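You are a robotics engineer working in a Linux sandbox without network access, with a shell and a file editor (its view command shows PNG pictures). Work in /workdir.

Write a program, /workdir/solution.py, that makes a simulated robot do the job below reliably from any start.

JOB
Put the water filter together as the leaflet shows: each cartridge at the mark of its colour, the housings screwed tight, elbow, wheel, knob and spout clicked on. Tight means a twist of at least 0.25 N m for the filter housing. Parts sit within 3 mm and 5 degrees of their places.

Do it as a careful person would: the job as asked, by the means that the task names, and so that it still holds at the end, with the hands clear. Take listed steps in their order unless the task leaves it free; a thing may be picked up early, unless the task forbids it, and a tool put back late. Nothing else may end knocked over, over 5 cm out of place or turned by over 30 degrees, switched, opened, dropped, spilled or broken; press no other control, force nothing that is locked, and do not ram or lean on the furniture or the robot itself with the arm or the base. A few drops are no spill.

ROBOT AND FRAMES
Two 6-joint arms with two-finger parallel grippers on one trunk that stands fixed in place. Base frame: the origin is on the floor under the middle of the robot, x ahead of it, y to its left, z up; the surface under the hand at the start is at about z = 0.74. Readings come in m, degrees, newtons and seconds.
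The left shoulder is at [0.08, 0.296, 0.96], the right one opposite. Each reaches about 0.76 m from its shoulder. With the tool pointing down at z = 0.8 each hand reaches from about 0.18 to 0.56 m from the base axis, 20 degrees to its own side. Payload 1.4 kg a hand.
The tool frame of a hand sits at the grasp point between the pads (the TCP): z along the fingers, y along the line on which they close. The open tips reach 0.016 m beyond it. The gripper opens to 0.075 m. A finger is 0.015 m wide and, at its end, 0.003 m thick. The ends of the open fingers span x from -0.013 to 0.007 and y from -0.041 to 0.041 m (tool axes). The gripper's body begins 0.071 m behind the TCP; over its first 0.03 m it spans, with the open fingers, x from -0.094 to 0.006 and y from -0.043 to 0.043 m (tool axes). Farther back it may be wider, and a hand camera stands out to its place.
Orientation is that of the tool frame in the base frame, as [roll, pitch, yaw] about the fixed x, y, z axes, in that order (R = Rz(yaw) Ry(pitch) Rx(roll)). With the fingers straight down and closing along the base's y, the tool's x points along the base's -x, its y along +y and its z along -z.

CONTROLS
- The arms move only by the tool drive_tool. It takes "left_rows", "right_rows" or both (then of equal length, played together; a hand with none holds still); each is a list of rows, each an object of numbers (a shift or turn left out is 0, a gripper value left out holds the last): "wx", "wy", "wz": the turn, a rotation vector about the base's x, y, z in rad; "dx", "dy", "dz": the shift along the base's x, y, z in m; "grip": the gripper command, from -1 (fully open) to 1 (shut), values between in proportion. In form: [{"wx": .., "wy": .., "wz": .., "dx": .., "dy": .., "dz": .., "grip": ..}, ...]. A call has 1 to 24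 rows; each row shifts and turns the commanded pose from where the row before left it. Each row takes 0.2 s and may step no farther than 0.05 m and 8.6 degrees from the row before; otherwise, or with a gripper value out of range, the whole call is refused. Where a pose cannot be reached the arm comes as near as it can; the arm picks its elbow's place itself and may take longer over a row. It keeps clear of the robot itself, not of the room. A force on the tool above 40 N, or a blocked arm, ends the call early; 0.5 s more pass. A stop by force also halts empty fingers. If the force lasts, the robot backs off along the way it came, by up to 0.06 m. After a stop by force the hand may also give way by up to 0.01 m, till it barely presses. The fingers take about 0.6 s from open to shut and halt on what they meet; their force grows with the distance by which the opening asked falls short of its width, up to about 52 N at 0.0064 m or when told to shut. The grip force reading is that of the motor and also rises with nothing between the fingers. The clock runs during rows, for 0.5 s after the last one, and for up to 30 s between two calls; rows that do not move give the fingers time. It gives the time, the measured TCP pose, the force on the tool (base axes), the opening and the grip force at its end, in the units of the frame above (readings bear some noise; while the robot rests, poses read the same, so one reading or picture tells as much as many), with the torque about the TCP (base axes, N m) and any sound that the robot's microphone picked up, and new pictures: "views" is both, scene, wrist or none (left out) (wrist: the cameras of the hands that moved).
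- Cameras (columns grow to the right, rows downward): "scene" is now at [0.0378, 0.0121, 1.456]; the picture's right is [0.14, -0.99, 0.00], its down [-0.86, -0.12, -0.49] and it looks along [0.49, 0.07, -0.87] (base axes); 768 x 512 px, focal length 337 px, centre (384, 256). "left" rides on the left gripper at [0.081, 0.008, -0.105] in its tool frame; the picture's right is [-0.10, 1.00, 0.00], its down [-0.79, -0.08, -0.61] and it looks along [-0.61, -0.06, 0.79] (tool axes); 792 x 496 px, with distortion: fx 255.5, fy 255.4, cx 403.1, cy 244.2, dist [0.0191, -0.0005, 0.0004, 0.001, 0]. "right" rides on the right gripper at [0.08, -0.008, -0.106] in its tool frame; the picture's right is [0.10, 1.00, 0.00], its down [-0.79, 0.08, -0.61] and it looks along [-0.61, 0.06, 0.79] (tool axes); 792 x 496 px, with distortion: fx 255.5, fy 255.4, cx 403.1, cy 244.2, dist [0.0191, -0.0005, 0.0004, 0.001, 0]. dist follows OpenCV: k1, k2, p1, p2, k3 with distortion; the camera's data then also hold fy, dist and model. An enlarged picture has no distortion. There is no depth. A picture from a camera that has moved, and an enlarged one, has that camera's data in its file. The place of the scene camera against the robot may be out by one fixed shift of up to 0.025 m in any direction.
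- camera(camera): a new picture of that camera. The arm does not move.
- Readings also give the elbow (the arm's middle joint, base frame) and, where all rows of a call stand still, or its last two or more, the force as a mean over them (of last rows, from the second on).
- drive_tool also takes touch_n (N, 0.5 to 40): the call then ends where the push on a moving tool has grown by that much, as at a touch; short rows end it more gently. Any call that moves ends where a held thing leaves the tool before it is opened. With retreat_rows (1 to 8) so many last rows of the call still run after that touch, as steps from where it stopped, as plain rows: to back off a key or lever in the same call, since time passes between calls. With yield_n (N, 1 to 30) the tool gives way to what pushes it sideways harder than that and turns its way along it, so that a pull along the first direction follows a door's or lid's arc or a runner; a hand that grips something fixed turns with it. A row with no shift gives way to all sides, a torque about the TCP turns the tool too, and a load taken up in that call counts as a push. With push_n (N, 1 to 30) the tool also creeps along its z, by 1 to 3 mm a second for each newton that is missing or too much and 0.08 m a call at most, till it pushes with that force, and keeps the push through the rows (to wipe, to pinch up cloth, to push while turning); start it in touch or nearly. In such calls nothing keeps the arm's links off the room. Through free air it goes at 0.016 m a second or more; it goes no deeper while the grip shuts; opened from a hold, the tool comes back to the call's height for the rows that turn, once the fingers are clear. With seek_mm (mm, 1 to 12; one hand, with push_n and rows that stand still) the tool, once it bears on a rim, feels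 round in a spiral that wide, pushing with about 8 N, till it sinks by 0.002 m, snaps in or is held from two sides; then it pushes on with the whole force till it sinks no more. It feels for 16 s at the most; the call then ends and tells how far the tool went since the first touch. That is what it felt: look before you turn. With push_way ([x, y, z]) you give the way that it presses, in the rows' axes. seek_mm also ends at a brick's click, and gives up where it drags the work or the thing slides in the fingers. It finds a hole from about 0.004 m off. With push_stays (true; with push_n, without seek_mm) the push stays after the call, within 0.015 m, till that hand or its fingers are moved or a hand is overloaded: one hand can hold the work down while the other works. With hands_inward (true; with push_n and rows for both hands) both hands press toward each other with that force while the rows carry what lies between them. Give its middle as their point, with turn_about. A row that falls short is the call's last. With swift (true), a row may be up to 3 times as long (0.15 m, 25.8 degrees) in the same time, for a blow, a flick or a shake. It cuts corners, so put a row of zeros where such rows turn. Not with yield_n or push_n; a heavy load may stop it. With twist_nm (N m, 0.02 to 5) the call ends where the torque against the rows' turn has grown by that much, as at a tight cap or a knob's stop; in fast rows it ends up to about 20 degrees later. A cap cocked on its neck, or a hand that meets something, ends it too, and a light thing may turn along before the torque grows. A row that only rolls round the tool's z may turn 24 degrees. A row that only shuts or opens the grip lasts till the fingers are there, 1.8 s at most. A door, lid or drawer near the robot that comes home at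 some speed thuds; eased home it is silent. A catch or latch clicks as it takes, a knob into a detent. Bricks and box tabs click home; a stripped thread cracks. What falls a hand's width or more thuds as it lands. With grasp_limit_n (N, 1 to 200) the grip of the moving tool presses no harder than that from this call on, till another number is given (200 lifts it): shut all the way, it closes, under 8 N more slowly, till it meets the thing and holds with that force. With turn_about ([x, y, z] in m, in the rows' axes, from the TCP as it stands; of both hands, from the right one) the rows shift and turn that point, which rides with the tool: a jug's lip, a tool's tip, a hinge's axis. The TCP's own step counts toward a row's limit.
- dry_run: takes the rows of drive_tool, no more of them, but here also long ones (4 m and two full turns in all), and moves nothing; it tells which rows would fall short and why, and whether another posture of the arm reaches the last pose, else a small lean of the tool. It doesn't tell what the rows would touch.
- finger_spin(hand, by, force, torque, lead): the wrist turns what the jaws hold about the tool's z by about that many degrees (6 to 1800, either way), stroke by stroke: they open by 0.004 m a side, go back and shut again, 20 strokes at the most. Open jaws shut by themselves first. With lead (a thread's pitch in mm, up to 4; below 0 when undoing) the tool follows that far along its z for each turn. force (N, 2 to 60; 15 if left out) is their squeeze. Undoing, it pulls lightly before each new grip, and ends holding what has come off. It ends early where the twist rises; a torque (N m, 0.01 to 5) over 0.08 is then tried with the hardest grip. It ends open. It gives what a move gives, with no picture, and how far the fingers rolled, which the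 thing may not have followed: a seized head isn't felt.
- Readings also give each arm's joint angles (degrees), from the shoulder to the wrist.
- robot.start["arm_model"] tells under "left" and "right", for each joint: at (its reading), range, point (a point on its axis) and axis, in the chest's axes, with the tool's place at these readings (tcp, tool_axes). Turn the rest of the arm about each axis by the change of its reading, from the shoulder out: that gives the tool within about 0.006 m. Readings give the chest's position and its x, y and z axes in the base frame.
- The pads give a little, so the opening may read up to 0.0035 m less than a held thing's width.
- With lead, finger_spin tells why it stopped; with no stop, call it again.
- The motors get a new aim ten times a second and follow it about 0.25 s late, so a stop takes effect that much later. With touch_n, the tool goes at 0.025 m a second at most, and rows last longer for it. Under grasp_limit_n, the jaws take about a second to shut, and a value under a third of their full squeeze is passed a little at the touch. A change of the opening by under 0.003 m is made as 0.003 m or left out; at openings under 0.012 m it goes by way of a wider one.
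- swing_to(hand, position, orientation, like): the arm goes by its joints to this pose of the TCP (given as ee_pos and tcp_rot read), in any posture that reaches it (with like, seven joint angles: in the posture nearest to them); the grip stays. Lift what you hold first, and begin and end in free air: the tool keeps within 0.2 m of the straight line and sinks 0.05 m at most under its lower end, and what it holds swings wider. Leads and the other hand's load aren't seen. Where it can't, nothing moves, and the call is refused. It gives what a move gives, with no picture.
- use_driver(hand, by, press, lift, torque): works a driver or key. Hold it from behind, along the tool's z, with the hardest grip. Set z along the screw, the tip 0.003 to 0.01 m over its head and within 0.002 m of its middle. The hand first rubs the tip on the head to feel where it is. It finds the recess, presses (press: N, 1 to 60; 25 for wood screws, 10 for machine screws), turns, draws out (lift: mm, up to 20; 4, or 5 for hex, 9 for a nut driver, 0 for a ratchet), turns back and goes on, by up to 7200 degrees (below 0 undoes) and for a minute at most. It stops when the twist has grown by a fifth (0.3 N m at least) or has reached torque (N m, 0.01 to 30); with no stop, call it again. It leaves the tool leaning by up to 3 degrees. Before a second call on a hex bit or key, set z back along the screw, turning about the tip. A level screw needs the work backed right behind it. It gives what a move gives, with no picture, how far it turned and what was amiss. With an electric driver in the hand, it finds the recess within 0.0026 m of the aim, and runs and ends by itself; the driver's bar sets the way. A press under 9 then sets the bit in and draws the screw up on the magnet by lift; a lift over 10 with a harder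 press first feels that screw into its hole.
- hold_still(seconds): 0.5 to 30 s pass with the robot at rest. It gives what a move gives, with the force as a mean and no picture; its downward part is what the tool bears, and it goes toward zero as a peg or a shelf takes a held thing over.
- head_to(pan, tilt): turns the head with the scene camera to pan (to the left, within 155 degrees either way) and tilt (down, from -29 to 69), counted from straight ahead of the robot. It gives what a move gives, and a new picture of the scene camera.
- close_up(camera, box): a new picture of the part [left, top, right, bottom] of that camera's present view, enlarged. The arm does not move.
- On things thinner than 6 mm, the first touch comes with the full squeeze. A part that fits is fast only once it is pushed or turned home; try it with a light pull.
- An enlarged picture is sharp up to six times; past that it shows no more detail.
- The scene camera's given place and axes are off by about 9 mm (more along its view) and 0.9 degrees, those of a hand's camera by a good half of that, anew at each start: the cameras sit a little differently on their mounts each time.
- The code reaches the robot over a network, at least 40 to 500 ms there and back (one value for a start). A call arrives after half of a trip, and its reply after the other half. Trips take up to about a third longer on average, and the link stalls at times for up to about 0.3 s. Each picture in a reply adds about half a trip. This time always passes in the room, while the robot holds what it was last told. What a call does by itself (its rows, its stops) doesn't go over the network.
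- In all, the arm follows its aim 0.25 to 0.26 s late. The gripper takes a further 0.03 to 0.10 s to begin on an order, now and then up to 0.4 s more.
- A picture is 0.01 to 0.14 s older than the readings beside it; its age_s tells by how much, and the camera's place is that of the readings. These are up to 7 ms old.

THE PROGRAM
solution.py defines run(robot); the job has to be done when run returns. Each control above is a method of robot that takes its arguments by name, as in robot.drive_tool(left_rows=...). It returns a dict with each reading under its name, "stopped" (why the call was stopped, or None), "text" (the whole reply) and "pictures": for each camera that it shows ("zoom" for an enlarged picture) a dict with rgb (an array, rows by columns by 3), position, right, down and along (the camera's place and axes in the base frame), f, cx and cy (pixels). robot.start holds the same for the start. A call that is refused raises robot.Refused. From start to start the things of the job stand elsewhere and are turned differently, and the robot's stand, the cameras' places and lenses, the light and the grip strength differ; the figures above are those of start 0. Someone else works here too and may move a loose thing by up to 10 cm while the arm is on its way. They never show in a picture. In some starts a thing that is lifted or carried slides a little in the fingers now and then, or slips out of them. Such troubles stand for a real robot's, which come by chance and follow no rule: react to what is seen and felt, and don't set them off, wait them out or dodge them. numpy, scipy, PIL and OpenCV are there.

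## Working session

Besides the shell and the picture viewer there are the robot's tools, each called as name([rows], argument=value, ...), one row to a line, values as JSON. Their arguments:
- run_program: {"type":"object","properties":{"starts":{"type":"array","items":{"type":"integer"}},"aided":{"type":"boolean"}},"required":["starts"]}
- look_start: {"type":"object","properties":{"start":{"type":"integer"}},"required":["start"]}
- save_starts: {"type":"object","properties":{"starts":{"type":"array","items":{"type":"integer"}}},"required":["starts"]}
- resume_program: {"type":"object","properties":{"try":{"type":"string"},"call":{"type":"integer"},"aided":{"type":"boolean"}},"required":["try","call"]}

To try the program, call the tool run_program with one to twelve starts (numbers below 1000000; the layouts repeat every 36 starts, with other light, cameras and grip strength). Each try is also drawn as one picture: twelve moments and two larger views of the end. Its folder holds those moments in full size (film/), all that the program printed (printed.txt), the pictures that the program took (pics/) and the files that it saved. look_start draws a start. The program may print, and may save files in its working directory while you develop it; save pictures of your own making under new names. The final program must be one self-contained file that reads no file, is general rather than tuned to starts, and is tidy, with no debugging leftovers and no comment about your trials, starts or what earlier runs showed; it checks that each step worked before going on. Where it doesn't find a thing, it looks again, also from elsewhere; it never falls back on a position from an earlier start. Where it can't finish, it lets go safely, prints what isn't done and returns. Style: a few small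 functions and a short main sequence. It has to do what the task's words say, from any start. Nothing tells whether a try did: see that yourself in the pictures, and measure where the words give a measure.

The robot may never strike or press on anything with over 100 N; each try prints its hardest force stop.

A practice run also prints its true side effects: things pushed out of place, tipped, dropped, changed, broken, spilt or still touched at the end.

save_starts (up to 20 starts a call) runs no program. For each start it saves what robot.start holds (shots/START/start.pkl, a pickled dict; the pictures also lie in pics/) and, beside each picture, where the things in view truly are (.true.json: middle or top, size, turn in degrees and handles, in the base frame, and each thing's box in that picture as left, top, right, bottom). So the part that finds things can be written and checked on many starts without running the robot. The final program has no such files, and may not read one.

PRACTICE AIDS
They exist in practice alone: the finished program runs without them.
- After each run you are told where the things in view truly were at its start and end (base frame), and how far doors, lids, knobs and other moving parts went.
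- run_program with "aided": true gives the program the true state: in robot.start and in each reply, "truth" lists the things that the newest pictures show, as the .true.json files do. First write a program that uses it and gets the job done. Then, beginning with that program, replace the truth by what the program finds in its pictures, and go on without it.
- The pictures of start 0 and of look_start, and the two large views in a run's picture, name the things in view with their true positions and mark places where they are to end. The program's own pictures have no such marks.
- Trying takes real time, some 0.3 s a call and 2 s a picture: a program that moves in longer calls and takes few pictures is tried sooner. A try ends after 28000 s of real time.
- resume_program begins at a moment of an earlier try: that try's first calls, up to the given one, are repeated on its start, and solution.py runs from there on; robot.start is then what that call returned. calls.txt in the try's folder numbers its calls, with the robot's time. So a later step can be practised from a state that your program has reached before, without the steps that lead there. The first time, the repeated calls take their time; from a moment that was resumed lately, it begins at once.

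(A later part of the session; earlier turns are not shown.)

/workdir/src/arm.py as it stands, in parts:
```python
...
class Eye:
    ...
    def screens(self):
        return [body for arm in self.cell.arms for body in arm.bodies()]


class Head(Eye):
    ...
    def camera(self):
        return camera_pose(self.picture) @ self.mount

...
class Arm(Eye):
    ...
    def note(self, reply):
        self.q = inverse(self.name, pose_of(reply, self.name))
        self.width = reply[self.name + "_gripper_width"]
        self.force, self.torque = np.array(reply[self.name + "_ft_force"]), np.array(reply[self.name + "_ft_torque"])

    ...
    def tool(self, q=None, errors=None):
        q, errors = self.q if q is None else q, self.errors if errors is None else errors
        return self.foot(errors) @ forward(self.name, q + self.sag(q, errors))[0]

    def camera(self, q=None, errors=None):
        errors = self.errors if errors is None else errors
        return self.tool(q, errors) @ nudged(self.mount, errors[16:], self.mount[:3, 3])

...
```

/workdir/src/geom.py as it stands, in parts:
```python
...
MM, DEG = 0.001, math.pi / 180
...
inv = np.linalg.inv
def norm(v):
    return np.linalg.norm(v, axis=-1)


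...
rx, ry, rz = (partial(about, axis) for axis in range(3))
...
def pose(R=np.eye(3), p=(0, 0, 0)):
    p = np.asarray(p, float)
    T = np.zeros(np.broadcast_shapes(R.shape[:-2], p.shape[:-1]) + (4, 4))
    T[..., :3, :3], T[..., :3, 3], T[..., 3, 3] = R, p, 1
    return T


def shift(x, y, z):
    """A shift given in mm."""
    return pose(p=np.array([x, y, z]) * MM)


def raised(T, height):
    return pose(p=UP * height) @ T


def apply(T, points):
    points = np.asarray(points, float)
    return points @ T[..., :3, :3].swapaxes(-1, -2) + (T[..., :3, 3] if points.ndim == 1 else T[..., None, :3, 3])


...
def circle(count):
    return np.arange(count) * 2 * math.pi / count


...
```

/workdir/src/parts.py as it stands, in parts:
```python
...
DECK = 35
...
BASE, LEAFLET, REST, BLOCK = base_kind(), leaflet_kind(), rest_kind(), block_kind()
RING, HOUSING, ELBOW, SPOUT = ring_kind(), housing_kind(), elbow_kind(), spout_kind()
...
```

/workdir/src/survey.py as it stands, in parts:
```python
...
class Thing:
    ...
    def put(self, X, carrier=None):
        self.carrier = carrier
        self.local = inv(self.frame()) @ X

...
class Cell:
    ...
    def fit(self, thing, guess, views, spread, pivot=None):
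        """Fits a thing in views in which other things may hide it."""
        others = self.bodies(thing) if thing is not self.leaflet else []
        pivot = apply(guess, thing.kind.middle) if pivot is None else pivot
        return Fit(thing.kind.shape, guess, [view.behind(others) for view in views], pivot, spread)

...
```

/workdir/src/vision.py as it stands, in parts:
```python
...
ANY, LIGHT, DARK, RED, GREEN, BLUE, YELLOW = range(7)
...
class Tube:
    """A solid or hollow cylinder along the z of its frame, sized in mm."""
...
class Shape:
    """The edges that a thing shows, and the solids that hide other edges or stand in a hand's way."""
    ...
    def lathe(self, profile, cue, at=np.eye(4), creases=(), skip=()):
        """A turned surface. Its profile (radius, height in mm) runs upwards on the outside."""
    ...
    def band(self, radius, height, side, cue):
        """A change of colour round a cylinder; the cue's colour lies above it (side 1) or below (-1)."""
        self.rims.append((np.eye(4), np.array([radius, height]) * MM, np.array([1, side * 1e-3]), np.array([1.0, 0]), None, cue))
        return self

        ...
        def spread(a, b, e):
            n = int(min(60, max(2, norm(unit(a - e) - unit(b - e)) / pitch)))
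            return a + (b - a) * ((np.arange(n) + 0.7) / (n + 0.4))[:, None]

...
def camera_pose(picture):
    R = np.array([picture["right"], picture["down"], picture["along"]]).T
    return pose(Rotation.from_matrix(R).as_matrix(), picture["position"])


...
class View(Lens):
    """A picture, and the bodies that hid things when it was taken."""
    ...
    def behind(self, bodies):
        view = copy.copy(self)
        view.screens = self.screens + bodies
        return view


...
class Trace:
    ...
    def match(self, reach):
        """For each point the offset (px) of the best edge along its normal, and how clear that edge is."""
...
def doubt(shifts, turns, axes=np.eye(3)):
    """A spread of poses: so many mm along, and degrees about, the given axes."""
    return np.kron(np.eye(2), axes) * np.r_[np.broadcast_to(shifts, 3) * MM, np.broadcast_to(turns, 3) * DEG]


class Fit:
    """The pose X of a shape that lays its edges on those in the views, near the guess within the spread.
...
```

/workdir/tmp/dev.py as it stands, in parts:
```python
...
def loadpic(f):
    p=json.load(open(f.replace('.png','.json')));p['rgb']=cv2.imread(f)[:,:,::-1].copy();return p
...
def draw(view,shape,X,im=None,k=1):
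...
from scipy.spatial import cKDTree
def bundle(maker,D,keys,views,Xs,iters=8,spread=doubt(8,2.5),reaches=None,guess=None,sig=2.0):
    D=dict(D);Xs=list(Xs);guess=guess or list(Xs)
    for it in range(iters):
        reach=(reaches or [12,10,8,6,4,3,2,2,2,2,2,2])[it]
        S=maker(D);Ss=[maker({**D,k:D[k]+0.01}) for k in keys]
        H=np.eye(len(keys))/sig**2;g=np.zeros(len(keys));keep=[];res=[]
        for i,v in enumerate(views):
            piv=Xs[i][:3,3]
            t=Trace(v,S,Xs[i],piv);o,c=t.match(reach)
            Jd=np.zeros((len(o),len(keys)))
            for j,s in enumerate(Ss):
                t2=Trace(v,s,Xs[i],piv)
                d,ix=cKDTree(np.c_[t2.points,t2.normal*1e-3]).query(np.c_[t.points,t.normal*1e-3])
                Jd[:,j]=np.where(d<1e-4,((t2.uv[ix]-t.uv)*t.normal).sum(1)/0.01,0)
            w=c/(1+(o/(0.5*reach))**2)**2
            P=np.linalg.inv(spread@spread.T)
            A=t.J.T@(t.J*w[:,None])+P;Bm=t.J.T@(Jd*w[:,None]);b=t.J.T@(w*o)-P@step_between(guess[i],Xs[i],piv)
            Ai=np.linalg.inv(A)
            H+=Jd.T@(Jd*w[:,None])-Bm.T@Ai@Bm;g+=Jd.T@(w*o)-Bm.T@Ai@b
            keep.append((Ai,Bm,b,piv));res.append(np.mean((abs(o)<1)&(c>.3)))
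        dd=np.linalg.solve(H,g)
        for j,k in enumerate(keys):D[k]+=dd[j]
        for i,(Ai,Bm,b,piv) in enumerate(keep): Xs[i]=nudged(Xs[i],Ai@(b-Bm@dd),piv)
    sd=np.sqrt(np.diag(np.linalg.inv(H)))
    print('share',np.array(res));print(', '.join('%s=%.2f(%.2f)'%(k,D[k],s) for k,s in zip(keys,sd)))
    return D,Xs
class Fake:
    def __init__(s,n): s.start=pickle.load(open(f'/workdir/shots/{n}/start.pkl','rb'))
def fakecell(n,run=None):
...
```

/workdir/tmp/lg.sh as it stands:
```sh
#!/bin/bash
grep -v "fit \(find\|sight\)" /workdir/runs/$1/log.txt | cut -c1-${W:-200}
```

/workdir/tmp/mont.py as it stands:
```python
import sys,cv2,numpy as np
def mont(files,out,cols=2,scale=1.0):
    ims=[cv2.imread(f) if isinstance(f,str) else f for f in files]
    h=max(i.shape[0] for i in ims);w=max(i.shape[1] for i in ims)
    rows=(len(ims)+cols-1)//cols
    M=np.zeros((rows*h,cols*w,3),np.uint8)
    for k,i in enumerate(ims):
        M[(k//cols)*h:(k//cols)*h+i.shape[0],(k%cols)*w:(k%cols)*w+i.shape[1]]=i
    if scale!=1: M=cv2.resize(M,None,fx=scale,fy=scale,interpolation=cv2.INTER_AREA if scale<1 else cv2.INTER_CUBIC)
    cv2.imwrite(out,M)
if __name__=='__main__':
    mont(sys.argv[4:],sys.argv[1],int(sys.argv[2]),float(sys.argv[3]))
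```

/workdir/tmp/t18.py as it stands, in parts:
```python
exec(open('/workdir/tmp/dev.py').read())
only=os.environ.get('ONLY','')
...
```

View /workdir/tmp/m.jpg

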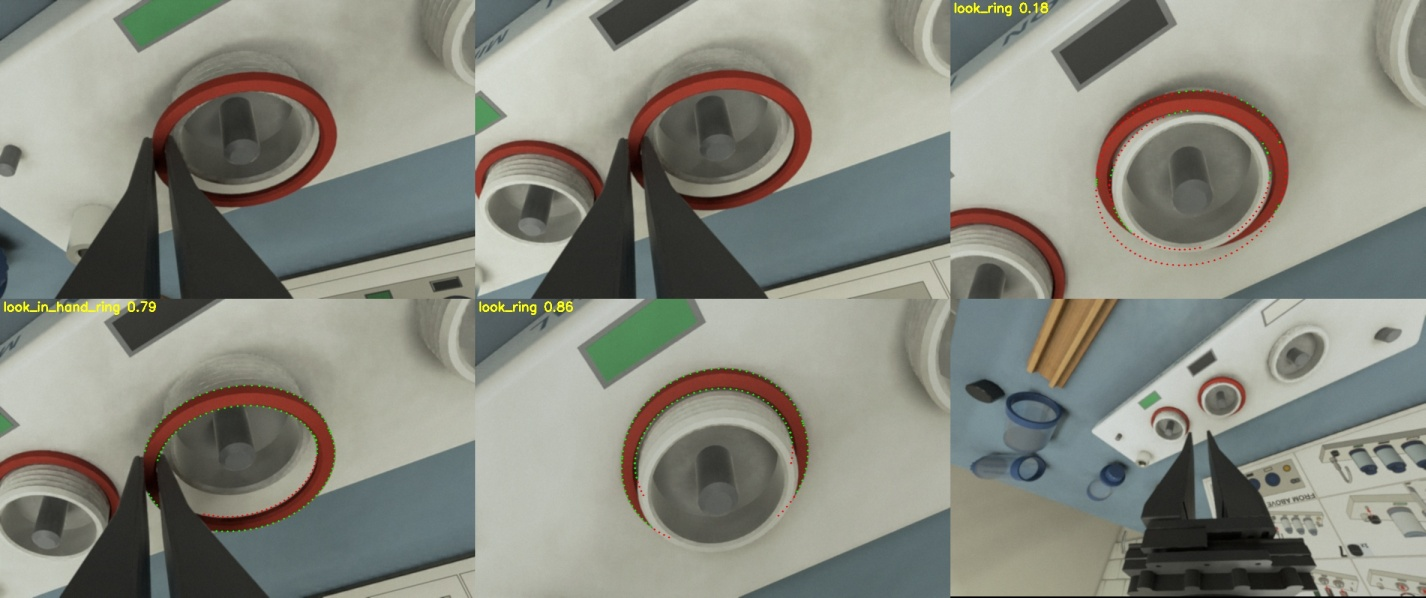

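```bash
cd /workdir/runs/025_start0 && python ../../tmp/mont.py ../../tmp/m.jpg 2 1 f0400_look_housing.jpg f0675_look_housing.jpg f0509_look_in_hand_housing.jpg f0841_look_in_hand_housing.jpg; python ../../tmp/mont.py ../../tmp/m2.jpg 2 1 f0848_look_at_base_base.jpg f0848_whole_left.jpg f0849_whole_right.jpg f0840_look_at_base_base.jpg;  W=200 ../../tmp/lg.sh 025_start0 | grep -A28 "STEP 8"; python - <<'E'
import pickle
L=pickle.load(open('log.pkl','rb'))
for i in range(702,714):
    n,k,r=L[i]
    if n=='drive_tool': print(i+1,r['time_s'],len(k.get('left_rows',[])),k['left_rows'][0].get('grip'),r['left_gripper_width'],r['left_gripper_force'],r['left_ee_pos'],r['left_ft_force'],r['left_ft_torque'])
print(L[711][2]['text'])
E
```

```text
[818 1430s] === STEP 8 housing
[818 1430s] take housing right h-15 l-1 [ 0.  0. 76.]
[823 1444s]   fit look housing share 0.83 n 247 at [ 443.26 -356.89  769.37] step [ 0.92  2.62 -0.57] [-0.07 -0.24  0.28] sd [0.08 0.13 0.32]
[825 1447s]   fit look housing share 0.72 n 253 at [ 443.62 -357.16  769.51] step [ 0.37 -0.24  0.18] [-0.01 -0.04  0.03] sd [0.07 0.12 0.24]
[830 1456s] gripped housing 54.1 err [1.1  0.48 2.03]
[834 1460s]   fit look_in_hand housing share 0.61 n 246 at [ 443.36 -357.04  819.87] step [ 0.89 -0.49  1.03] [-0.01 -0.23 -0.19] sd [0.09 0.18 0.44]
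[834 1460s]   fit look_in_hand housing share 0.55 n 248 at [ 443.29 -356.8   820.86] step [ 0.84 -0.25  2.45] [-0.14 -0.54 -0.19] sd [0.09 0.21 0.45]
[834 1460s] bring True h18 l90 [0.52 0.09 0.79]
[837 1470s]   fit look_at_base base share 0.00 n 0 at [534.68 156.25 739.51] step [-0. -0.  0.] [-0. -0.  0.] sd [3. 3. 3.]
[838 1470s]   fit look_in_hand housing share 0.62 n 244 at [518.57  86.02 888.71] step [0.57 0.58 0.23] [-0.04 -0.12 -0.07] sd [0.36 0.22 0.08]
[838 1470s]   fit look_in_hand housing share 0.51 n 242 at [519.73  86.33 889.2 ] step [0.74 0.13 0.78] [ 0.55 -0.89  0.03] sd [0.46 0.29 0.16]
[840 1473s]   fit look_at_base base share 0.00 n 0 at [534.68 156.25 739.51] step [-0. -0.  0.] [-0. -0.  0.] sd [1.5 1.5 1.5]
[841 1473s]   fit look_in_hand housing share 0.66 n 244 at [521.57  87.8  874.01] step [ 0.22 -0.29  0.05] [ 0.09 -0.    0.06] sd [0.35 0.24 0.09]
[841 1473s]   fit look_in_hand housing share 0.53 n 239 at [524.34  89.29 874.69] step [1.08 0.58 0.76] [ 0.57 -1.49 -0.02] sd [0.39 0.22 0.1 ]
[846 1481s] lined up off [ 0.26  0.2  81.62] tilt [-0.11 -0.17 -0.05] F [ 1.1 -0.6 -0.6] M [ 0.03 -0.03 -0.01] w 54.1
[848 1483s]   fit look_at_base base share 0.54 n 56 at [533.97 156.32 742.27] step [-0.36  0.3   3.2 ] [-0.34  0.15  0.19] sd [1.04 1.33 0.17]
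[848 1483s] SETBACK the base is not where it was ['persist', 'screw', 'stand', 'insert', 'line_up', 'look_at_base']
[855 1499s]   fit recover base share 0.92 n 214 at [534.63 156.28 739.84] step [-0.03  0.17  0.33] [-0.26  0.05  0.08] sd [0.56 0.21 0.76]
[856 1499s]   fit recover leaflet share 0.69 n 121 at [678.15  43.35 739.99] step [-0.1   0.02 -0.01] [-0.01 -0.   -0.01] sd [0.93 0.73 0.95]
[857 1499s]   fit recover seal rest share 1.00 n 138 at [361.69 190.85 739.72] step [-0.01 -0.   -0.09] [0.03 0.18 0.02] sd [0.39 0.28 0.87]
[858 1499s]   fit recover spout block share 0.98 n 126 at [ 575.95 -123.44  739.27] step [ 0.   -0.02 -0.11] [-0.01 -0.02  0.  ] sd [0.69 0.21 0.89]
[859 1499s]   fit recover wheel share 0.93 n 59 at [274.35 300.78 740.18] step [-0.07  0.02  0.01] [ 0.04 -0.02  0.  ] sd [0.34 0.44 0.97]
[860 1499s]   fit recover knob share 0.88 n 73 at [354.09 -69.29 740.19] step [-0.07  0.01  0.01] [-0.03  0.   -0.  ] sd [0.45 0.19 0.97]
[861 1499s]   fit recover spout share 0.62 n 149 at [ 576.24 -122.27  744.87] step [-0.05  0.06  0.01] [ 0.01 -0.01  0.01] sd [0.87 0.32 0.9 ]
[862 1499s]   fit recover elbow share 0.77 n 83 at [390.52 428.29 749.69] step [-0.04  0.03 -0.01] [0.03 0.03 0.12] sd [0.5  0.6  0.96]
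[862 1499s] bring True h18 l90 [0.52 0.09 0.79]
[865 1516s]   fit look_at_base base share 0.00 n 0 at [534.63 156.28 739.84] step [ 0.  0. -0.] [-0. -0.  0.] sd [3. 3. 3.]
[866 1516s]   fit look_in_hand housing share 0.64 n 243 at [518.86  87.65 887.6 ] step [-0.11  0.36 -0.01] [-0.11  0.09 -0.07] sd [0.34 0.22 0.08]
[866 1516s]   fit look_in_hand housing share 0.65 n 243 at [518.9   87.64 887.61] step [-0.06  0.36 -0.01] [-0.11  0.09 -0.05] sd [0.36 0.23 0.08]
703 1196.6 9 None 0.0359 51.5 [0.5395, 0.1779, 0.9061] [-2.1, -1.1, 2.1] [-0.19, 0.18, 0.06]
704 1197.9 2 None 0.0359 51.9 [0.5394, 0.1764, 0.9075] [1.3, -0.5, 2.3] [0.06, 0.22, -0.03]
705 1199.2 1 -0.39733333333333354 0.0529 0.0 [0.5387, 0.1766, 0.9049] [-0.7, -0.6, 0.3] [-0.01, 0.0, -0.02]
706 1204.9 24 None 0.0515 46.4 [0.5377, 0.1701, 0.9071] [3.4, 0.2, -3.2] [0.37, 0.04, -0.07]
707 1208.2 12 None 0.0515 45.9 [0.5377, 0.1688, 0.903] [1.7, 1.3, -1.2] [0.26, 0.24, -0.01]
710 1210.6 1 None 0.0515 46.6 [0.5375, 0.1684, 0.9029] [1.8, 2.1, -0.9] [0.26, 0.25, -0.03]
711 1211.7 1 None 0.0515 45.0 [0.5377, 0.1682, 0.9036] [2.2, 2.7, -1.9] [0.2, 0.18, -0.09]
712 1212.8 1 1.0 0.0515 46.2 [0.5377, 0.1683, 0.9034] [3.7, 1.8, -0.1] [0.19, 0.16, -0.04]
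713 1214.5 1 -0.39733333333333354 0.0545 15.1 [0.5322, 0.1625, 0.9011] [4.5, -3.3, 1.0] [0.1, 0.18, 0.02]
time_s: 1212.8
left_ee_pos: [0.5377, 0.1683, 0.9034]
left_tcp_rot: [-176.1, 51.3, -128.6]
left_ft_force: [3.7, 1.8, -0.1]
left_mean force: [3.49, 1.21, -0.19]
left_ft_torque: [0.19, 0.16, -0.04]
left_gripper_width: 0.0515
left_gripper_force: 46.2
left_joint angles: [26.8, 38.1, 0.0, 78.8, 43.2, 138.4, 67.2]
left_elbow: [0.2232, 0.2179, 1.1681]
right_ee_pos: [0.1184, -0.5835, 1.0063]
right_tcp_rot: [-178.5, 2.5, 99.9]
right_ft_force: [-0.1, -0.3, 0.0]
right_mean force: [0.24, 0.11, -0.05]
right_ft_torque: [0.02, 0.02, 0.02]
right_gripper_width: 0.0642
right_gripper_force: 0.0
right_joint angles: [-77.8, 11.4, 0.0, 85.6, 80.5, 91.6, 2.3]
right_elbow: [0.075, -0.3709, 1.219]
left joints allow a turn about the tool's z of: [190.0, -40.0]
chest position: [0.0001, 0.0, 0.9599]
chest axes: [[1.0, 0.0, -0.0001], [0.0, 1.0, 0.0], [0.0001, 0.0, 1.0]]
head pan, tilt: [0.0, 52.9]
```

View /workdir/tmp/m.jpg

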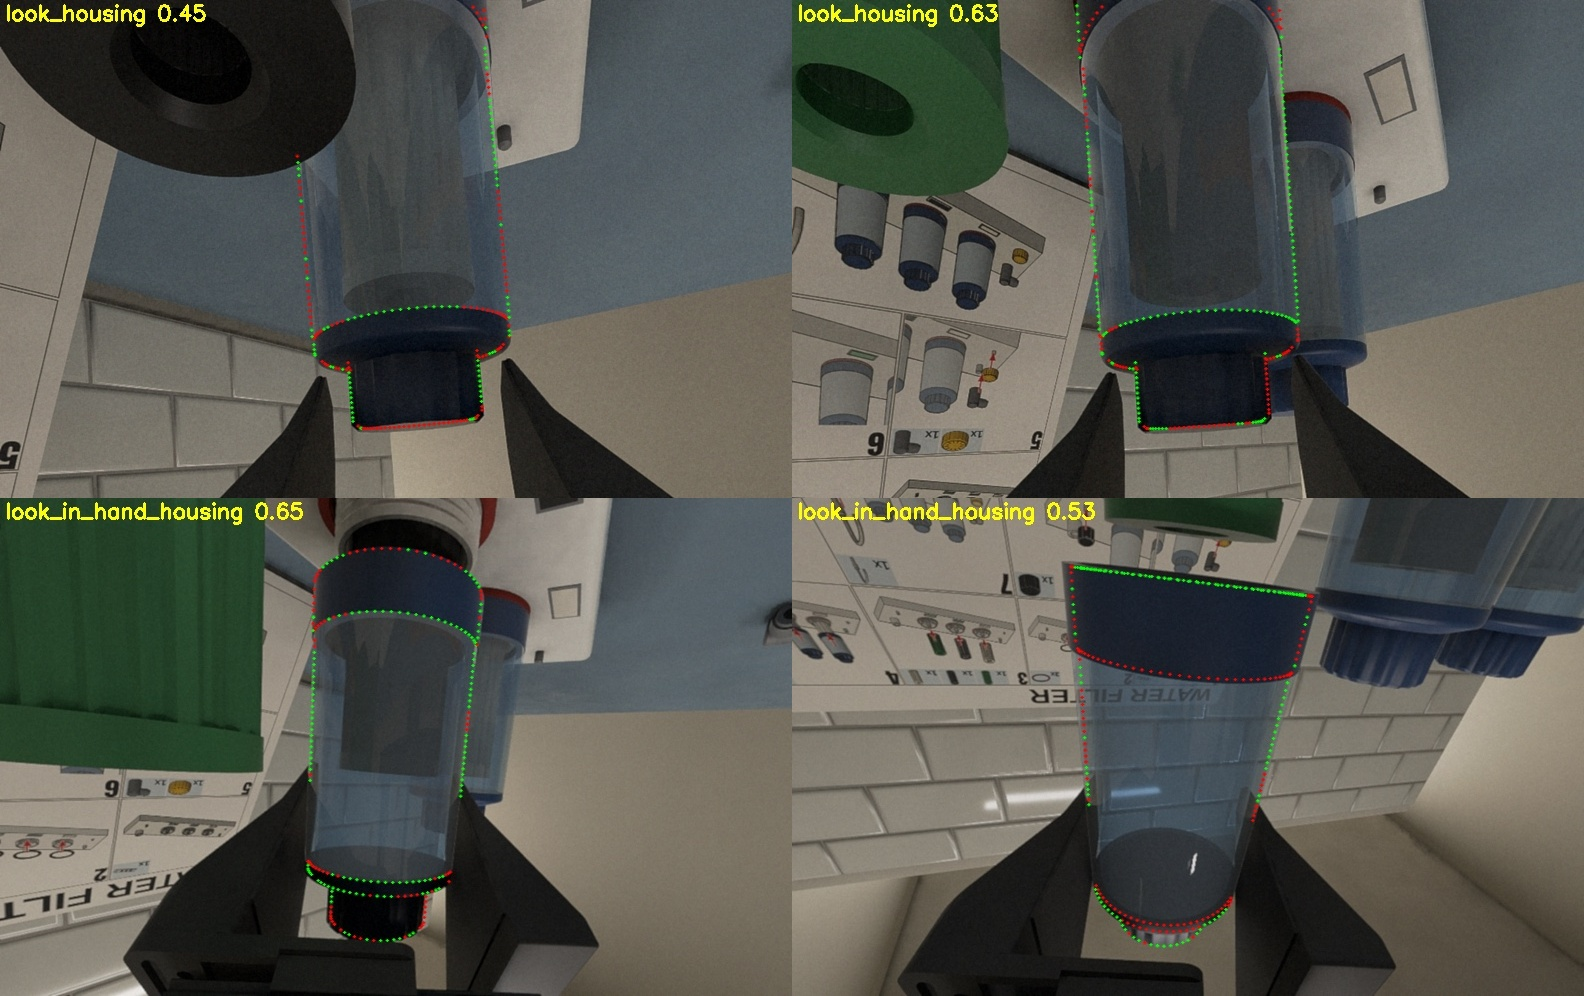

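View /workdir/tmp/m2.jpg

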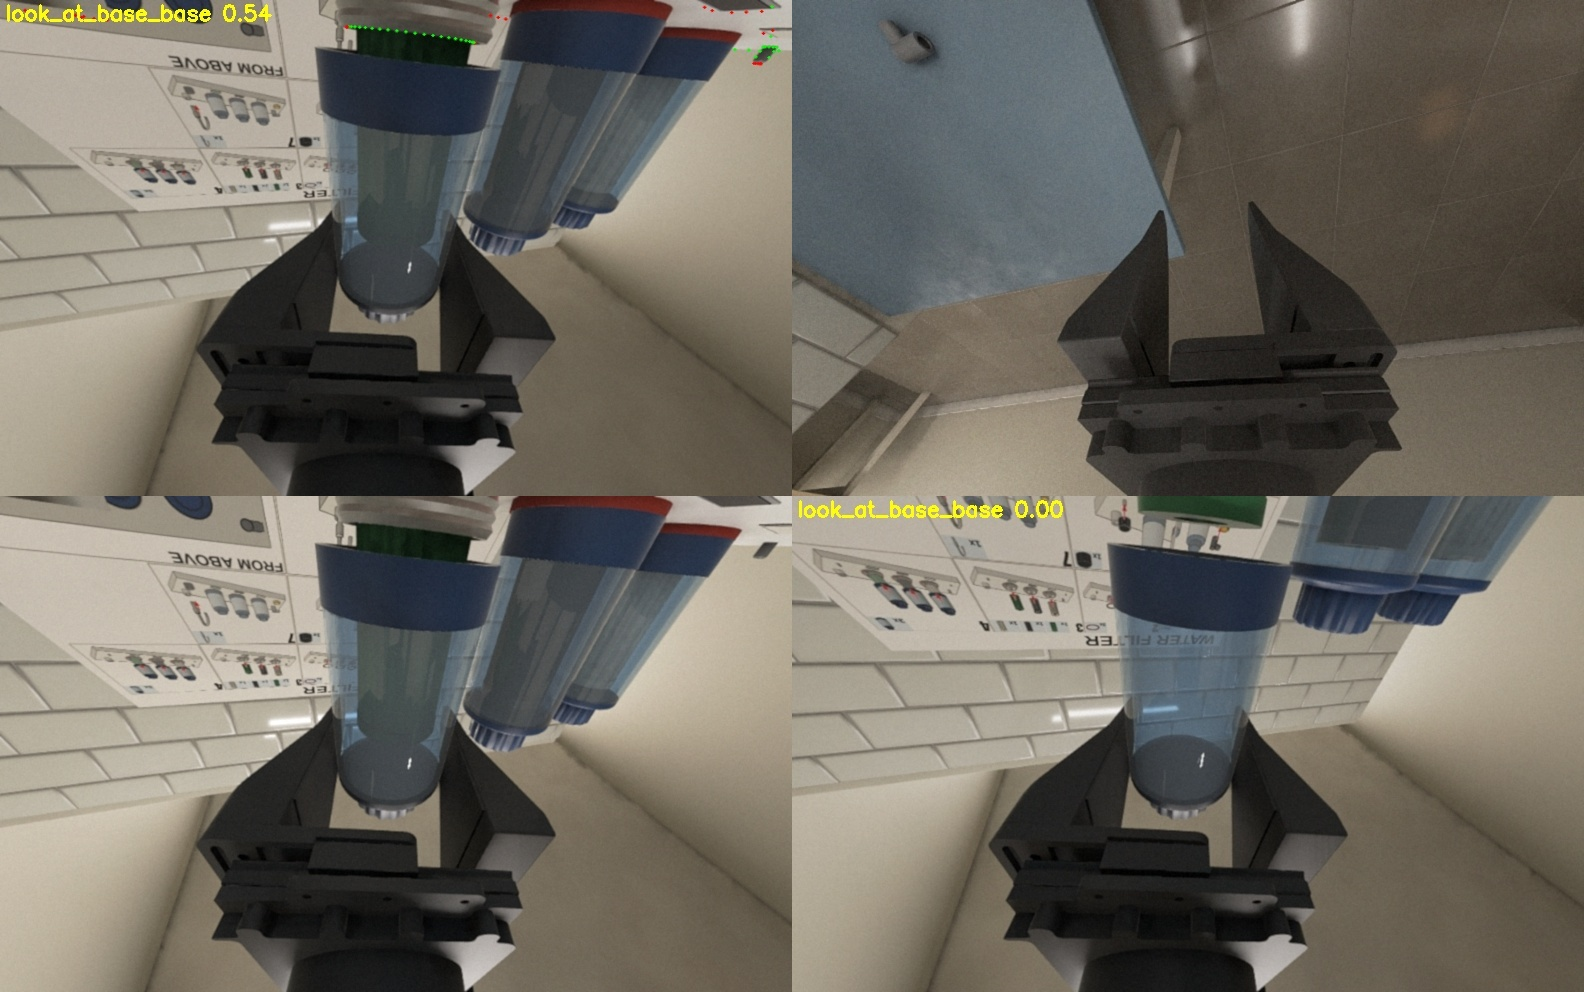

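```bash
cd /workdir && ls runs/025_start8/pics | tail -8; ls runs/025_start0/pics | wc -l; tail -2 runs/025_start0/log.txt; tmp/lg.sh 025_start0 | grep "turned\|measured" | tail -12; sed -n 115,122p runs/025_start8/calls.txt | cut -c1-200
```

```text
143_zoom.json
143_zoom.png
144_zoom.json
144_zoom.png
145_left.json
145_left.png
146_right.json
146_right.png
572

[900 1567s] cpu 72.880345983
[789 1365s]    turned -60 torque 0.01 [ 2.31  0.84  1.57 -0.02 -0.55  0.56] [-2.1  0.8  4.8] [-0.06 -0.02  0.01]
[790 1368s]    turned -90 torque -0.01 [ 1.58 -0.42  1.13 -0.47 -0.6   0.31] [-0.9  0.4  2.8] [-0.16  0.07 -0.01]
[791 1370s]    turned -120 torque 0.02 [ 0.53 -1.36  1.32 -0.61 -0.33  0.76] [2.1 0.2 3.5] [-0.13  0.26  0.03]
[797 1382s] measured off [ 1.91 -1.49  3.61] tilt [-1.14 -1.89  0.  ] F [-1.1  2.4  0.5] M [-0.01  0.02  0.01] w 52.0
[799 1388s]    turned -30 torque 0.03 [ 0.52  1.58  2.27 -0.21 -0.42  1.41] [-1.6  0.2  5.4] [-0.32 -0.1   0.03]
[800 1391s]    turned -60 torque 0.04 [ 0.03  0.23  1.75 -0.38 -0.2   1.12] [-3.3  2.2  4.4] [-0.27 -0.03  0.05]
[801 1394s]    turned -90 torque 0.07 [ 0.05  0.17  1.79 -0.57 -0.21  1.14] [0.9 0.9 4.7] [-0.15  0.16  0.08]
[802 1396s]    turned -120 torque 0.07 [ 0.06 -0.31  1.8  -0.31  0.22  1.31] [-1.5  0.2  4.2] [-0.25  0.22  0.06]
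[808 1408s] measured off [ 2.13 -1.58  2.48] tilt [-1.13 -2.09  0.  ] F [-1.2  1.1 -0.2] M [ 0.   -0.02 -0.01] w 52.2
[810 1414s]    turned -30 torque 0.08 [ 2.2   1.63  1.99  0.26 -0.76  1.41] [ 1.3 -0.8  2.8] [-0.12 -0.23  0.08]
[811 1417s]    turned -60 torque 0.99 [ 5.49  1.94  1.82 -0.84 -1.24  5.03] [ 0.  -3.9  4. ] [ 0.13 -0.01  0.99]
[816 1424s] measured off [ 1.82 -1.61  2.45] tilt [-1.11 -1.79 -0.  ] F [-4.   2.6  0.2] M [-0.01  0.01  0.  ] w 52.4
115 189.4 s close_up
116 190.7 s drive_tool
117 193.7 s drive_tool
118 193.9 s close_up
119 194.7 s close_up
120 195.2 s camera
121 195.6 s camera
122 196.7 s drive_tool
```

```bash
cd /workdir && cat >> tmp/dev.py <<'E'
import re
def runpics(run):
    """call number -> picture file"""
    L=pickle.load(open(f'/workdir/runs/{run}/log.pkl','rb'))
    calls=[i+1 for i,l in enumerate(L) if l and l[0] in('camera','close_up','head_to')]
    files=sorted(glob.glob(f'/workdir/runs/{run}/pics/*.png'),key=lambda f:int(os.path.basename(f).split('_')[0]))
    files=[f for f in files if not os.path.basename(f).startswith('000')]
    assert len(files)==len(calls),(len(files),len(calls))
    return L,dict(zip(calls,files))
def runview(cell,L,P,n):
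    """view of call n with calibrated pose"""
    name,k,r=L[n-1];cam=k['camera'];p=loadpic(P[n])
    last=next(l[2] for l in L[:n][::-1] if l and l[0]=='drive_tool')
    for a in cell.arms:a.note(last)
    eye=cell.head if cam=='scene' else cell.arms[cam=='right']
    return eye,View(p,camera_pose(p)@cell.head.mount if cam=='scene' else eye.camera(),eye.screens())
def ckcell(run,i):
    st=pickle.load(open(f'/workdir/runs/{run}/ck%02d.pkl'%i,'rb'));cell=fakecell(int(run.split('start')[1])%36)
    cell.outline=st['outline'];cell.head.mount=st['head'][0]
    for a,x in zip(cell.arms,st['arms']): a.errors,a.sightings,a.aim,a.mount=x[:4];a.q=a.aim;a.picture={**x[4],'rgb':np.zeros(x[4]['rgb'],np.uint8)}
    for t,(l,o) in zip(cell.things,st['things']): t.local,t.carrier=l,cell.base if o else None
    return cell
E
cat > tmp/t30.py <<'E'
exec(open('/workdir/tmp/dev.py').read())
run='025_start8';L,P=runpics(run);cell=ckcell(run,1)
eye,v=runview(cell,L,P,118);seat=shift(-15,0,DECK)
f=cell.fit(cell.base,cell.base.X,[v],doubt(2,.5));cell.base.put(f.X);print(f.share)
eye,v=runview(cell,L,P,119);r=cell.rings[0]
best=None
for a in circle(12):
    G=cell.base.X@seat@shift(0,0,8)@pose(rz(a)@rx(17*DEG))
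    f=Fit(RING.shape,G,[v.behind([cell.base.body])],G[:3,3],doubt(2,4))
    X=inv(cell.base.X@seat)@f.X;print('%.0f %.2f'%(a/DEG,f.share),X[:3,3]/MM,X[:3,2],np.arccos(X[2,2])/DEG)
    if best is None or f.share>best.share:best=f
cv2.imwrite('/workdir/tmp/m.jpg',draw(v.behind([cell.base.body]),RING.shape,best.X))
eye,v=runview(cell,L,P,112);print('tool in base',(inv(cell.base.X@seat)@eye.tool()))
E
python tmp/t30.py
```

```text
0.8996960486322189
0 0.24 [1.3  2.45 9.44] [ 0.03 -0.06  1.  ] 3.9683967187742004
30 0.27 [0.94 1.83 9.74] [ 0.11 -0.06  0.99] 7.0924483945929655
60 0.83 [-0.3  -0.29  9.17] [0.22 0.11 0.97] 14.135089905761857
90 0.81 [-0.32 -0.36  9.27] [0.22 0.11 0.97] 14.214563706685848
120 0.80 [-0.34 -0.4   9.33] [0.22 0.12 0.97] 14.301030763729727
150 0.80 [-0.34 -0.42  9.35] [0.22 0.12 0.97] 14.310832770745964
180 0.81 [-0.32 -0.39  9.28] [0.22 0.12 0.97] 14.218801544796987
210 0.16 [1.28 1.65 8.41] [-0.03  0.15  0.99] 8.946881998719288
240 0.10 [1.26 2.02 7.97] [-0.1   0.13  0.99] 9.47625569457013
270 0.07 [ 1.46  2.87 10.35] [-0.24 -0.02  0.97] 14.149700556389213
300 0.08 [1.41 2.91 9.81] [-0.23 -0.17  0.96] 16.4414652475837
330 0.15 [1.31 2.49 7.63] [-0.11 -0.22  0.97] 14.332517187075805
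tool in base [[-0.47 -0.87  0.13  0.02]
 [-0.87  0.48  0.09 -0.01]
 [-0.14 -0.07 -0.99  0.04]
 [ 0.    0.    0.    1.  ]]
```

```bash
cd /workdir && cat > tmp/t31.py <<'E'
exec(open('/workdir/tmp/dev.py').read())
run='025_start0';L,P=runpics(run);cell=ckcell(run,8)
rows=[]
for line in open(f'/workdir/runs/{run}/log.txt'):
    m=re.match(r'\[(\d+) .*fit (look|look_in_hand) housing share (\S+) n \d+ at \[(.*?)\]',line)
    if m: rows.append((int(m[1]),m[2],np.array(m[4].split(),float)*MM))
use=[311,314,322,336,338,342,378,400,420,461,498,501,509,554,657,659,675,735,784,816,838,841,869]
views=[];Xs=[]
for n in use:
    p=next(r[2] for r in rows if r[0]==n);eye,v=runview(cell,L,P,n)
    others=[t.body for t in cell.things if t.local is not None and t.carrier is cell.base and norm(t.X[:2,3]-p[:2])>0.03 and (t.kind is not HOUSING or t.X[1,3]>p[1])]
    views.append(v.behind(others));Xs.append(pose(p=p))
def maker(D):
    g=type('G',(),D)
    shape = Shape(Tube(0, 99, 28, 24), Tube(95, 99, 28), Tube(99, 119, 18.5))
    shape.lathe([(26.8, 2), (26.8, 0), (g.rc, 0), (g.rc, g.hc), (g.rw, g.hc)], BLUE, skip=(3,)).band(g.rc, g.hc, -1, BLUE)
    shape.lathe([(g.rw, g.hc), (g.rw2, g.hs)], ANY).band(g.rs, g.hs, 1, BLUE)
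    shape.lathe([(g.rs, g.hs), (g.rs, g.h2), (g.r3, g.h3), (g.rk, g.h3), (g.rk, g.hk), (g.rt, g.top), (0, g.top)], BLUE)
    return shape
D=dict(rc=29,hc=16,rw=28.3,rw2=28.3,hs=94.6,rs=28,h2=98,r3=26,h3=100,rk=18.7,hk=118,rt=16.8,top=120)
D2,Xs2=bundle(maker,D,[k for k in D if k not in('top',)],views,Xs,8,doubt(3,2),[8,6,5,4,3,3,2,2])
print(np.array([(b-a)[:3,3]/MM for a,b in zip(Xs,Xs2)]).T);print(np.array([b[:2,2]/DEG for b in Xs2]).T)
pickle.dump((D2,Xs2),open('/workdir/tmp/hb.pkl','wb'))
for k,i in enumerate((7,16,12,21)): cv2.imwrite('/workdir/tmp/o%d.jpg'%k,draw(views[i],maker(D2),Xs2[i]))
mont('/workdir/tmp/m.jpg',2,1,['/workdir/tmp/o%d.jpg'%k for k in range(4)])
E
python tmp/t31.py; cat tmp/mont.py
```

```text
share [0.6  0.61 0.59 0.64 0.57 0.55 0.56 0.48 0.55 0.58 0.62 0.63 0.65 0.67 0.75 0.74 0.52 0.76 0.64 0.61 0.66 0.62 0.65]
rc=29.52(0.05), hc=16.00(0.03), rw=29.16(0.04), rw2=27.95(0.04), hs=95.86(0.08), rs=28.10(0.06), h2=96.43(0.47), r3=27.33(0.07), h3=99.95(0.08), rk=18.62(0.03), hk=117.51(0.52), rt=18.18(0.08)
[[ 1.17  1.36  1.32  1.6   2.07  1.3   1.03  1.74  2.7   1.78  1.28  2.1   1.95  1.66  0.24  1.04  2.01  1.85  1.51  1.41  0.79  0.49  0.62]
 [ 0.    0.04  0.1   3.    4.07  2.83  2.57  4.17  2.86  2.23  1.77  2.02  2.27  1.62  0.76  1.37  1.71  1.58  1.63  1.51  0.39  0.49  0.29]
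 [-0.1  -0.14 -0.19 -1.26 -1.05 -1.21 -1.22 -1.3  -0.98 -1.51 -0.5  -0.44 -0.27 -0.42 -0.43 -0.61 -1.   -0.7  -1.12 -0.99  0.03  0.02  0.01]]
[[ 0.78  0.21 -0.45 -1.29 -1.18 -0.09  0.07  0.03 -1.59 -0.15  1.47  0.5  -0.57 -0.79 -0.52 -0.55 -0.2  -0.56  0.82  0.77  0.42 -0.2   0.17]
 [-0.41 -0.3   0.12 -1.43 -1.54 -0.09 -0.49  0.21 -1.44 -0.23  0.7  -0.2  -0.95 -1.18 -0.79 -0.92 -0.27 -0.92  0.86  0.63  1.06 -0.3   0.08]]
import sys,cv2,numpy as np
def mont(files,out,cols=2,scale=1.0):
    ims=[cv2.imread(f) if isinstance(f,str) else f for f in files]
    h=max(i.shape[0] for i in ims);w=max(i.shape[1] for i in ims)
    rows=(len(ims)+cols-1)//cols
    M=np.zeros((rows*h,cols*w,3),np.uint8)
    for k,i in enumerate(ims):
        M[(k//cols)*h:(k//cols)*h+i.shape[0],(k%cols)*w:(k%cols)*w+i.shape[1]]=i
    if scale!=1: M=cv2.resize(M,None,fx=scale,fy=scale,interpolation=cv2.INTER_AREA if scale<1 else cv2.INTER_CUBIC)
    cv2.imwrite(out,M)
if __name__=='__main__':
    mont(sys.argv[4:],sys.argv[1],int(sys.argv[2]),float(sys.argv[3]))[ WARN:0@8.252] global loadsave.cpp:275 findDecoder imread_('w'): can't open/read file: check file path/integrity
[ WARN:0@8.252] global loadsave.cpp:275 findDecoder imread_('o'): can't open/read file: check file path/integrity
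[ WARN:0@8.252] global loadsave.cpp:275 findDecoder imread_('r'): can't open/read file: check file path/integrity
[ WARN:0@8.252] global loadsave.cpp:275 findDecoder imread_('k'): can't open/read file: check file path/integrity
[ WARN:0@8.252] global loadsave.cpp:275 findDecoder imread_('d'): can't open/read file: check file path/integrity
[ WARN:0@8.252] global loadsave.cpp:275 findDecoder imread_('i'): can't open/read file: check file path/integrity
[ WARN:0@8.252] global loadsave.cpp:275 findDecoder imread_('r'): can't open/read file: check file path/integrity
[ WARN:0@8.252] global loadsave.cpp:275 findDecoder imread_('t'): can't open/read file: check file path/integrity
[ WARN:0@8.252] global loadsave.cpp:275 findDecoder imread_('m'): can't open/read file: check file path/integrity
[ WARN:0@8.252] global loadsave.cpp:275 findDecoder imread_('p'): can't open/read file: check file path/integrity
[ WARN:0@8.252] global loadsave.cpp:275 findDecoder imread_('m'): can't open/read file: check file path/integrity
[ WARN:0@8.252] global loadsave.cpp:275 findDecoder imread_('j'): can't open/read file: check file path/integrity
[ WARN:0@8.252] global loadsave.cpp:275 findDecoder imread_('p'): can't open/read file: check file path/integrity
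[ WARN:0@8.252] global loadsave.cpp:275 findDecoder imread_('g'): can't open/read file: check file path/integrity
Traceback (most recent call last):
  File "/workdir/tmp/t31.py", line 25, in <module>
    mont('/workdir/tmp/m.jpg',2,1,['/workdir/tmp/o%d.jpg'%k for k in range(4)])
    ~~~~^^^^^^^^^^^^^^^^^^^^^^^^^^^^^^^^^^^^^^^^^^^^^^^^^^^^^^^^^^^^^^^^^^^^^^^
  File "/workdir/tmp/mont.py", line 4, in mont
    h=max(i.shape[0] for i in ims);w=max(i.shape[1] for i in ims)
  File "/workdir/tmp/mont.py", line 4, in <genexpr>
    h=max(i.shape[0] for i in ims);w=max(i.shape[1] for i in ims)
          ^^^^^^^
AttributeError: 'NoneType' object has no attribute 'shape'
```

```bash
cd /workdir && python tmp/mont.py tmp/m.jpg 2 1 tmp/o0.jpg tmp/o1.jpg tmp/o2.jpg tmp/o3.jpg; python - <<'E'
exec(open('/workdir/tmp/dev.py').read())
run='025_start0';L,P=runpics(run)
a=cv2.imread(P[675]);b=cv2.imread(P[509]);c=cv2.imread(P[659])
g=lambda i:((i/255.)**0.55*255).astype(np.uint8)
mont([g(cv2.resize(a[250:470,270:560],None,fx=2.5,fy=2.5)),g(cv2.resize(b[20:240,270:560],None,fx=2.5,fy=2.5))],'/workdir/tmp/m2.jpg',2)
E
```

```text
(no output)
```

View /workdir/tmp/m2.jpg

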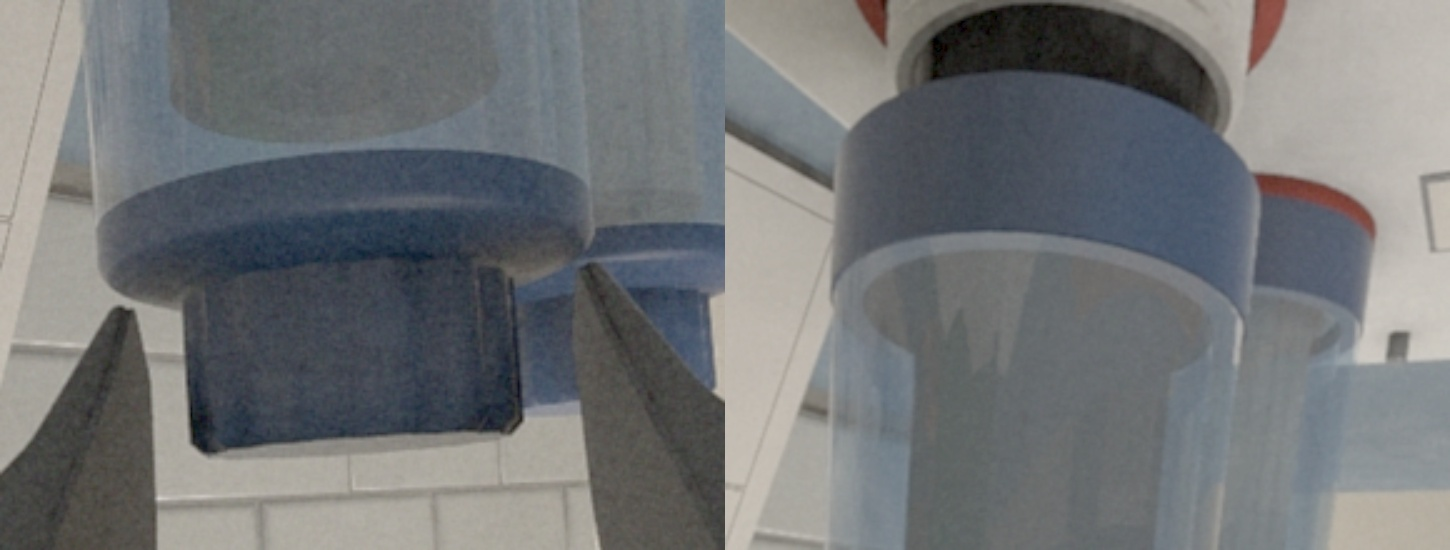

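```bash
cd /workdir && cat > tmp/t31.py <<'E'
exec(open('/workdir/tmp/dev.py').read())
run='025_start0';L,P=runpics(run);cell=ckcell(run,8)
rows=[]
for line in open(f'/workdir/runs/{run}/log.txt'):
    m=re.match(r'\[(\d+) .*fit (look|look_in_hand) housing share (\S+) n \d+ at \[(.*?)\]',line)
    if m: rows.append((int(m[1]),m[2],np.array(m[4].split(),float)*MM))
use=[311,314,322,336,338,342,355,378,400,420,426,461,480,498,501,509,554,657,659,662,675,735,784,816,838,841,869]
views=[];Xs=[];sp=[]
for n in use:
    p=next(r[2] for r in rows if r[0]==n);s=doubt(3,2)
    others=[t.body for t in cell.things if t.local is not None and t.carrier is cell.base and norm(t.X[:2,3]-p[:2])>0.03 and (t.kind is not HOUSING or t.X[1,3]>p[1])]
    X=pose(p=p)
    if n in (342,355,378,426,461,480,662,675,784,816):
        eye,v=runview(cell,L,P,n-1);seat=shift(-100 if n<500 else -15,0,DECK)
        f=Fit(BASE.shape,cell.base.X,[v.behind(others+[(HOUSING.shape,X)])],apply(cell.base.X,seat[:3,3]),doubt(2,.5));X=f.X@seat;X=raised(X,0.004 if n in (480,816) else p[2]-X[2,3]+0.001)
        s=doubt((.1,.1,.1 if n in (480,816) else 2),0.1)
    eye,v=runview(cell,L,P,n);views.append(v.behind(others));Xs.append(X);sp.append(s)
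def maker(D):
    g=type('G',(),D)
    shape = Shape(Tube(0, 99, 27.5, 24), Tube(95, 99, 27.5), Tube(99, 119, 18.3))
    shape.lathe([(26.8, 2), (26.8, 0), (g.rc, 0), (g.rc, g.hc), (g.rw, g.hc)], BLUE, skip=(3,)).band(g.rc, g.hc, -1, BLUE)
    shape.lathe([(g.rw, g.hc), (g.rw2, g.hs)], ANY).band(g.rs, g.hs, 1, BLUE)
    shape.lathe([(g.rs, g.hs), (g.rs, g.h2), (g.r3, g.h3), (g.rk, g.h3), (g.rk, g.hk), (g.rt, g.top), (0, g.top)], BLUE, skip=(1,))
    return shape
D=dict(rc=29,hc=16,rw=28.8,rw2=27.8,hs=94.6,rs=27.8,h2=98,r3=26,h3=100,rk=18.7,hk=118,rt=17.3,top=119)
src=open('/workdir/tmp/dev.py').read();a=src.index('def bundle');exec(src[a:src.index('class Fake')].replace('P=np.linalg.inv(spread@spread.T)','P=np.linalg.inv(spread[i]@spread[i].T)'))
D2,Xs2=bundle(maker,D,list(D),views,Xs,10,sp,[8,6,5,4,4,3,3,2,2,2])
print(np.array([(b-a)[:3,3]/MM for a,b in zip(Xs,Xs2)]).T);print(np.array([b[:2,2]/DEG for b in Xs2]).T)
mont([draw(views[i],maker(D2),Xs2[i]) for i in (8,20,15,25)],'/workdir/tmp/m.jpg',2)
E
python tmp/t31.py
```

```text
share [0.74 0.78 0.75 0.71 0.65 0.37 0.5  0.4  0.66 0.69 0.34 0.49 0.48 0.58 0.6  0.63 0.65 0.9  0.83 0.79 0.69 0.85 0.74 0.59 0.76 0.73 0.72]
rc=28.76(0.03), hc=15.60(0.03), rw=28.77(0.03), rw2=27.62(0.04), hs=93.83(0.07), rs=27.54(0.05), h2=97.22(2.00), r3=26.30(2.00), h3=98.44(2.00), rk=18.39(0.03), hk=116.77(2.00), rt=18.89(2.00), top=116.52(2.00)
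[[-1.89 -1.57 -1.47  0.17  0.62 -0.05 -0.03 -0.01  0.24 -1.66 -0.09 -0.09 -0.12 -0.36  0.4   0.6   0.02 -1.86 -0.56 -0.12 -0.17  0.29 -0.17 -0.11 -1.93 -2.28 -2.15]
 [ 0.04 -0.    0.24 -0.09  1.07  0.03  0.08  0.05  2.88 -1.41  0.07  0.15  0.16 -0.53 -0.35  0.11 -0.74 -1.54 -0.48  0.1   0.06 -0.2   0.09  0.15 -0.69 -0.52 -0.81]
 [ 0.69  0.62  0.45  0.41  0.24  1.76  0.72  1.09  0.55 -0.89  1.97  0.79 -0.08  0.91  0.88  0.96  0.76  2.24  1.75  1.4   1.14  1.65  1.01  0.15 -0.01 -0.08 -0.07]]
[[ 0.89  0.25 -0.33 -0.76 -0.5  -0.18 -0.12 -0.13  0.63  0.98 -0.18 -0.1  -0.14  1.33  0.39 -0.97 -0.92 -0.01 -0.27 -0.05 -0.16 -0.28 -0.17 -0.06  0.37 -0.31  0.09]
 [-0.37 -0.25  0.07 -0.09 -0.13 -0.4  -0.25 -0.29  0.54  0.92 -0.47 -0.27 -0.34  0.71 -0.02 -0.77 -0.78 -0.25 -0.57 -0.19 -0.22 -0.58 -0.18 -0.11  1.05 -0.31  0.05]]
```

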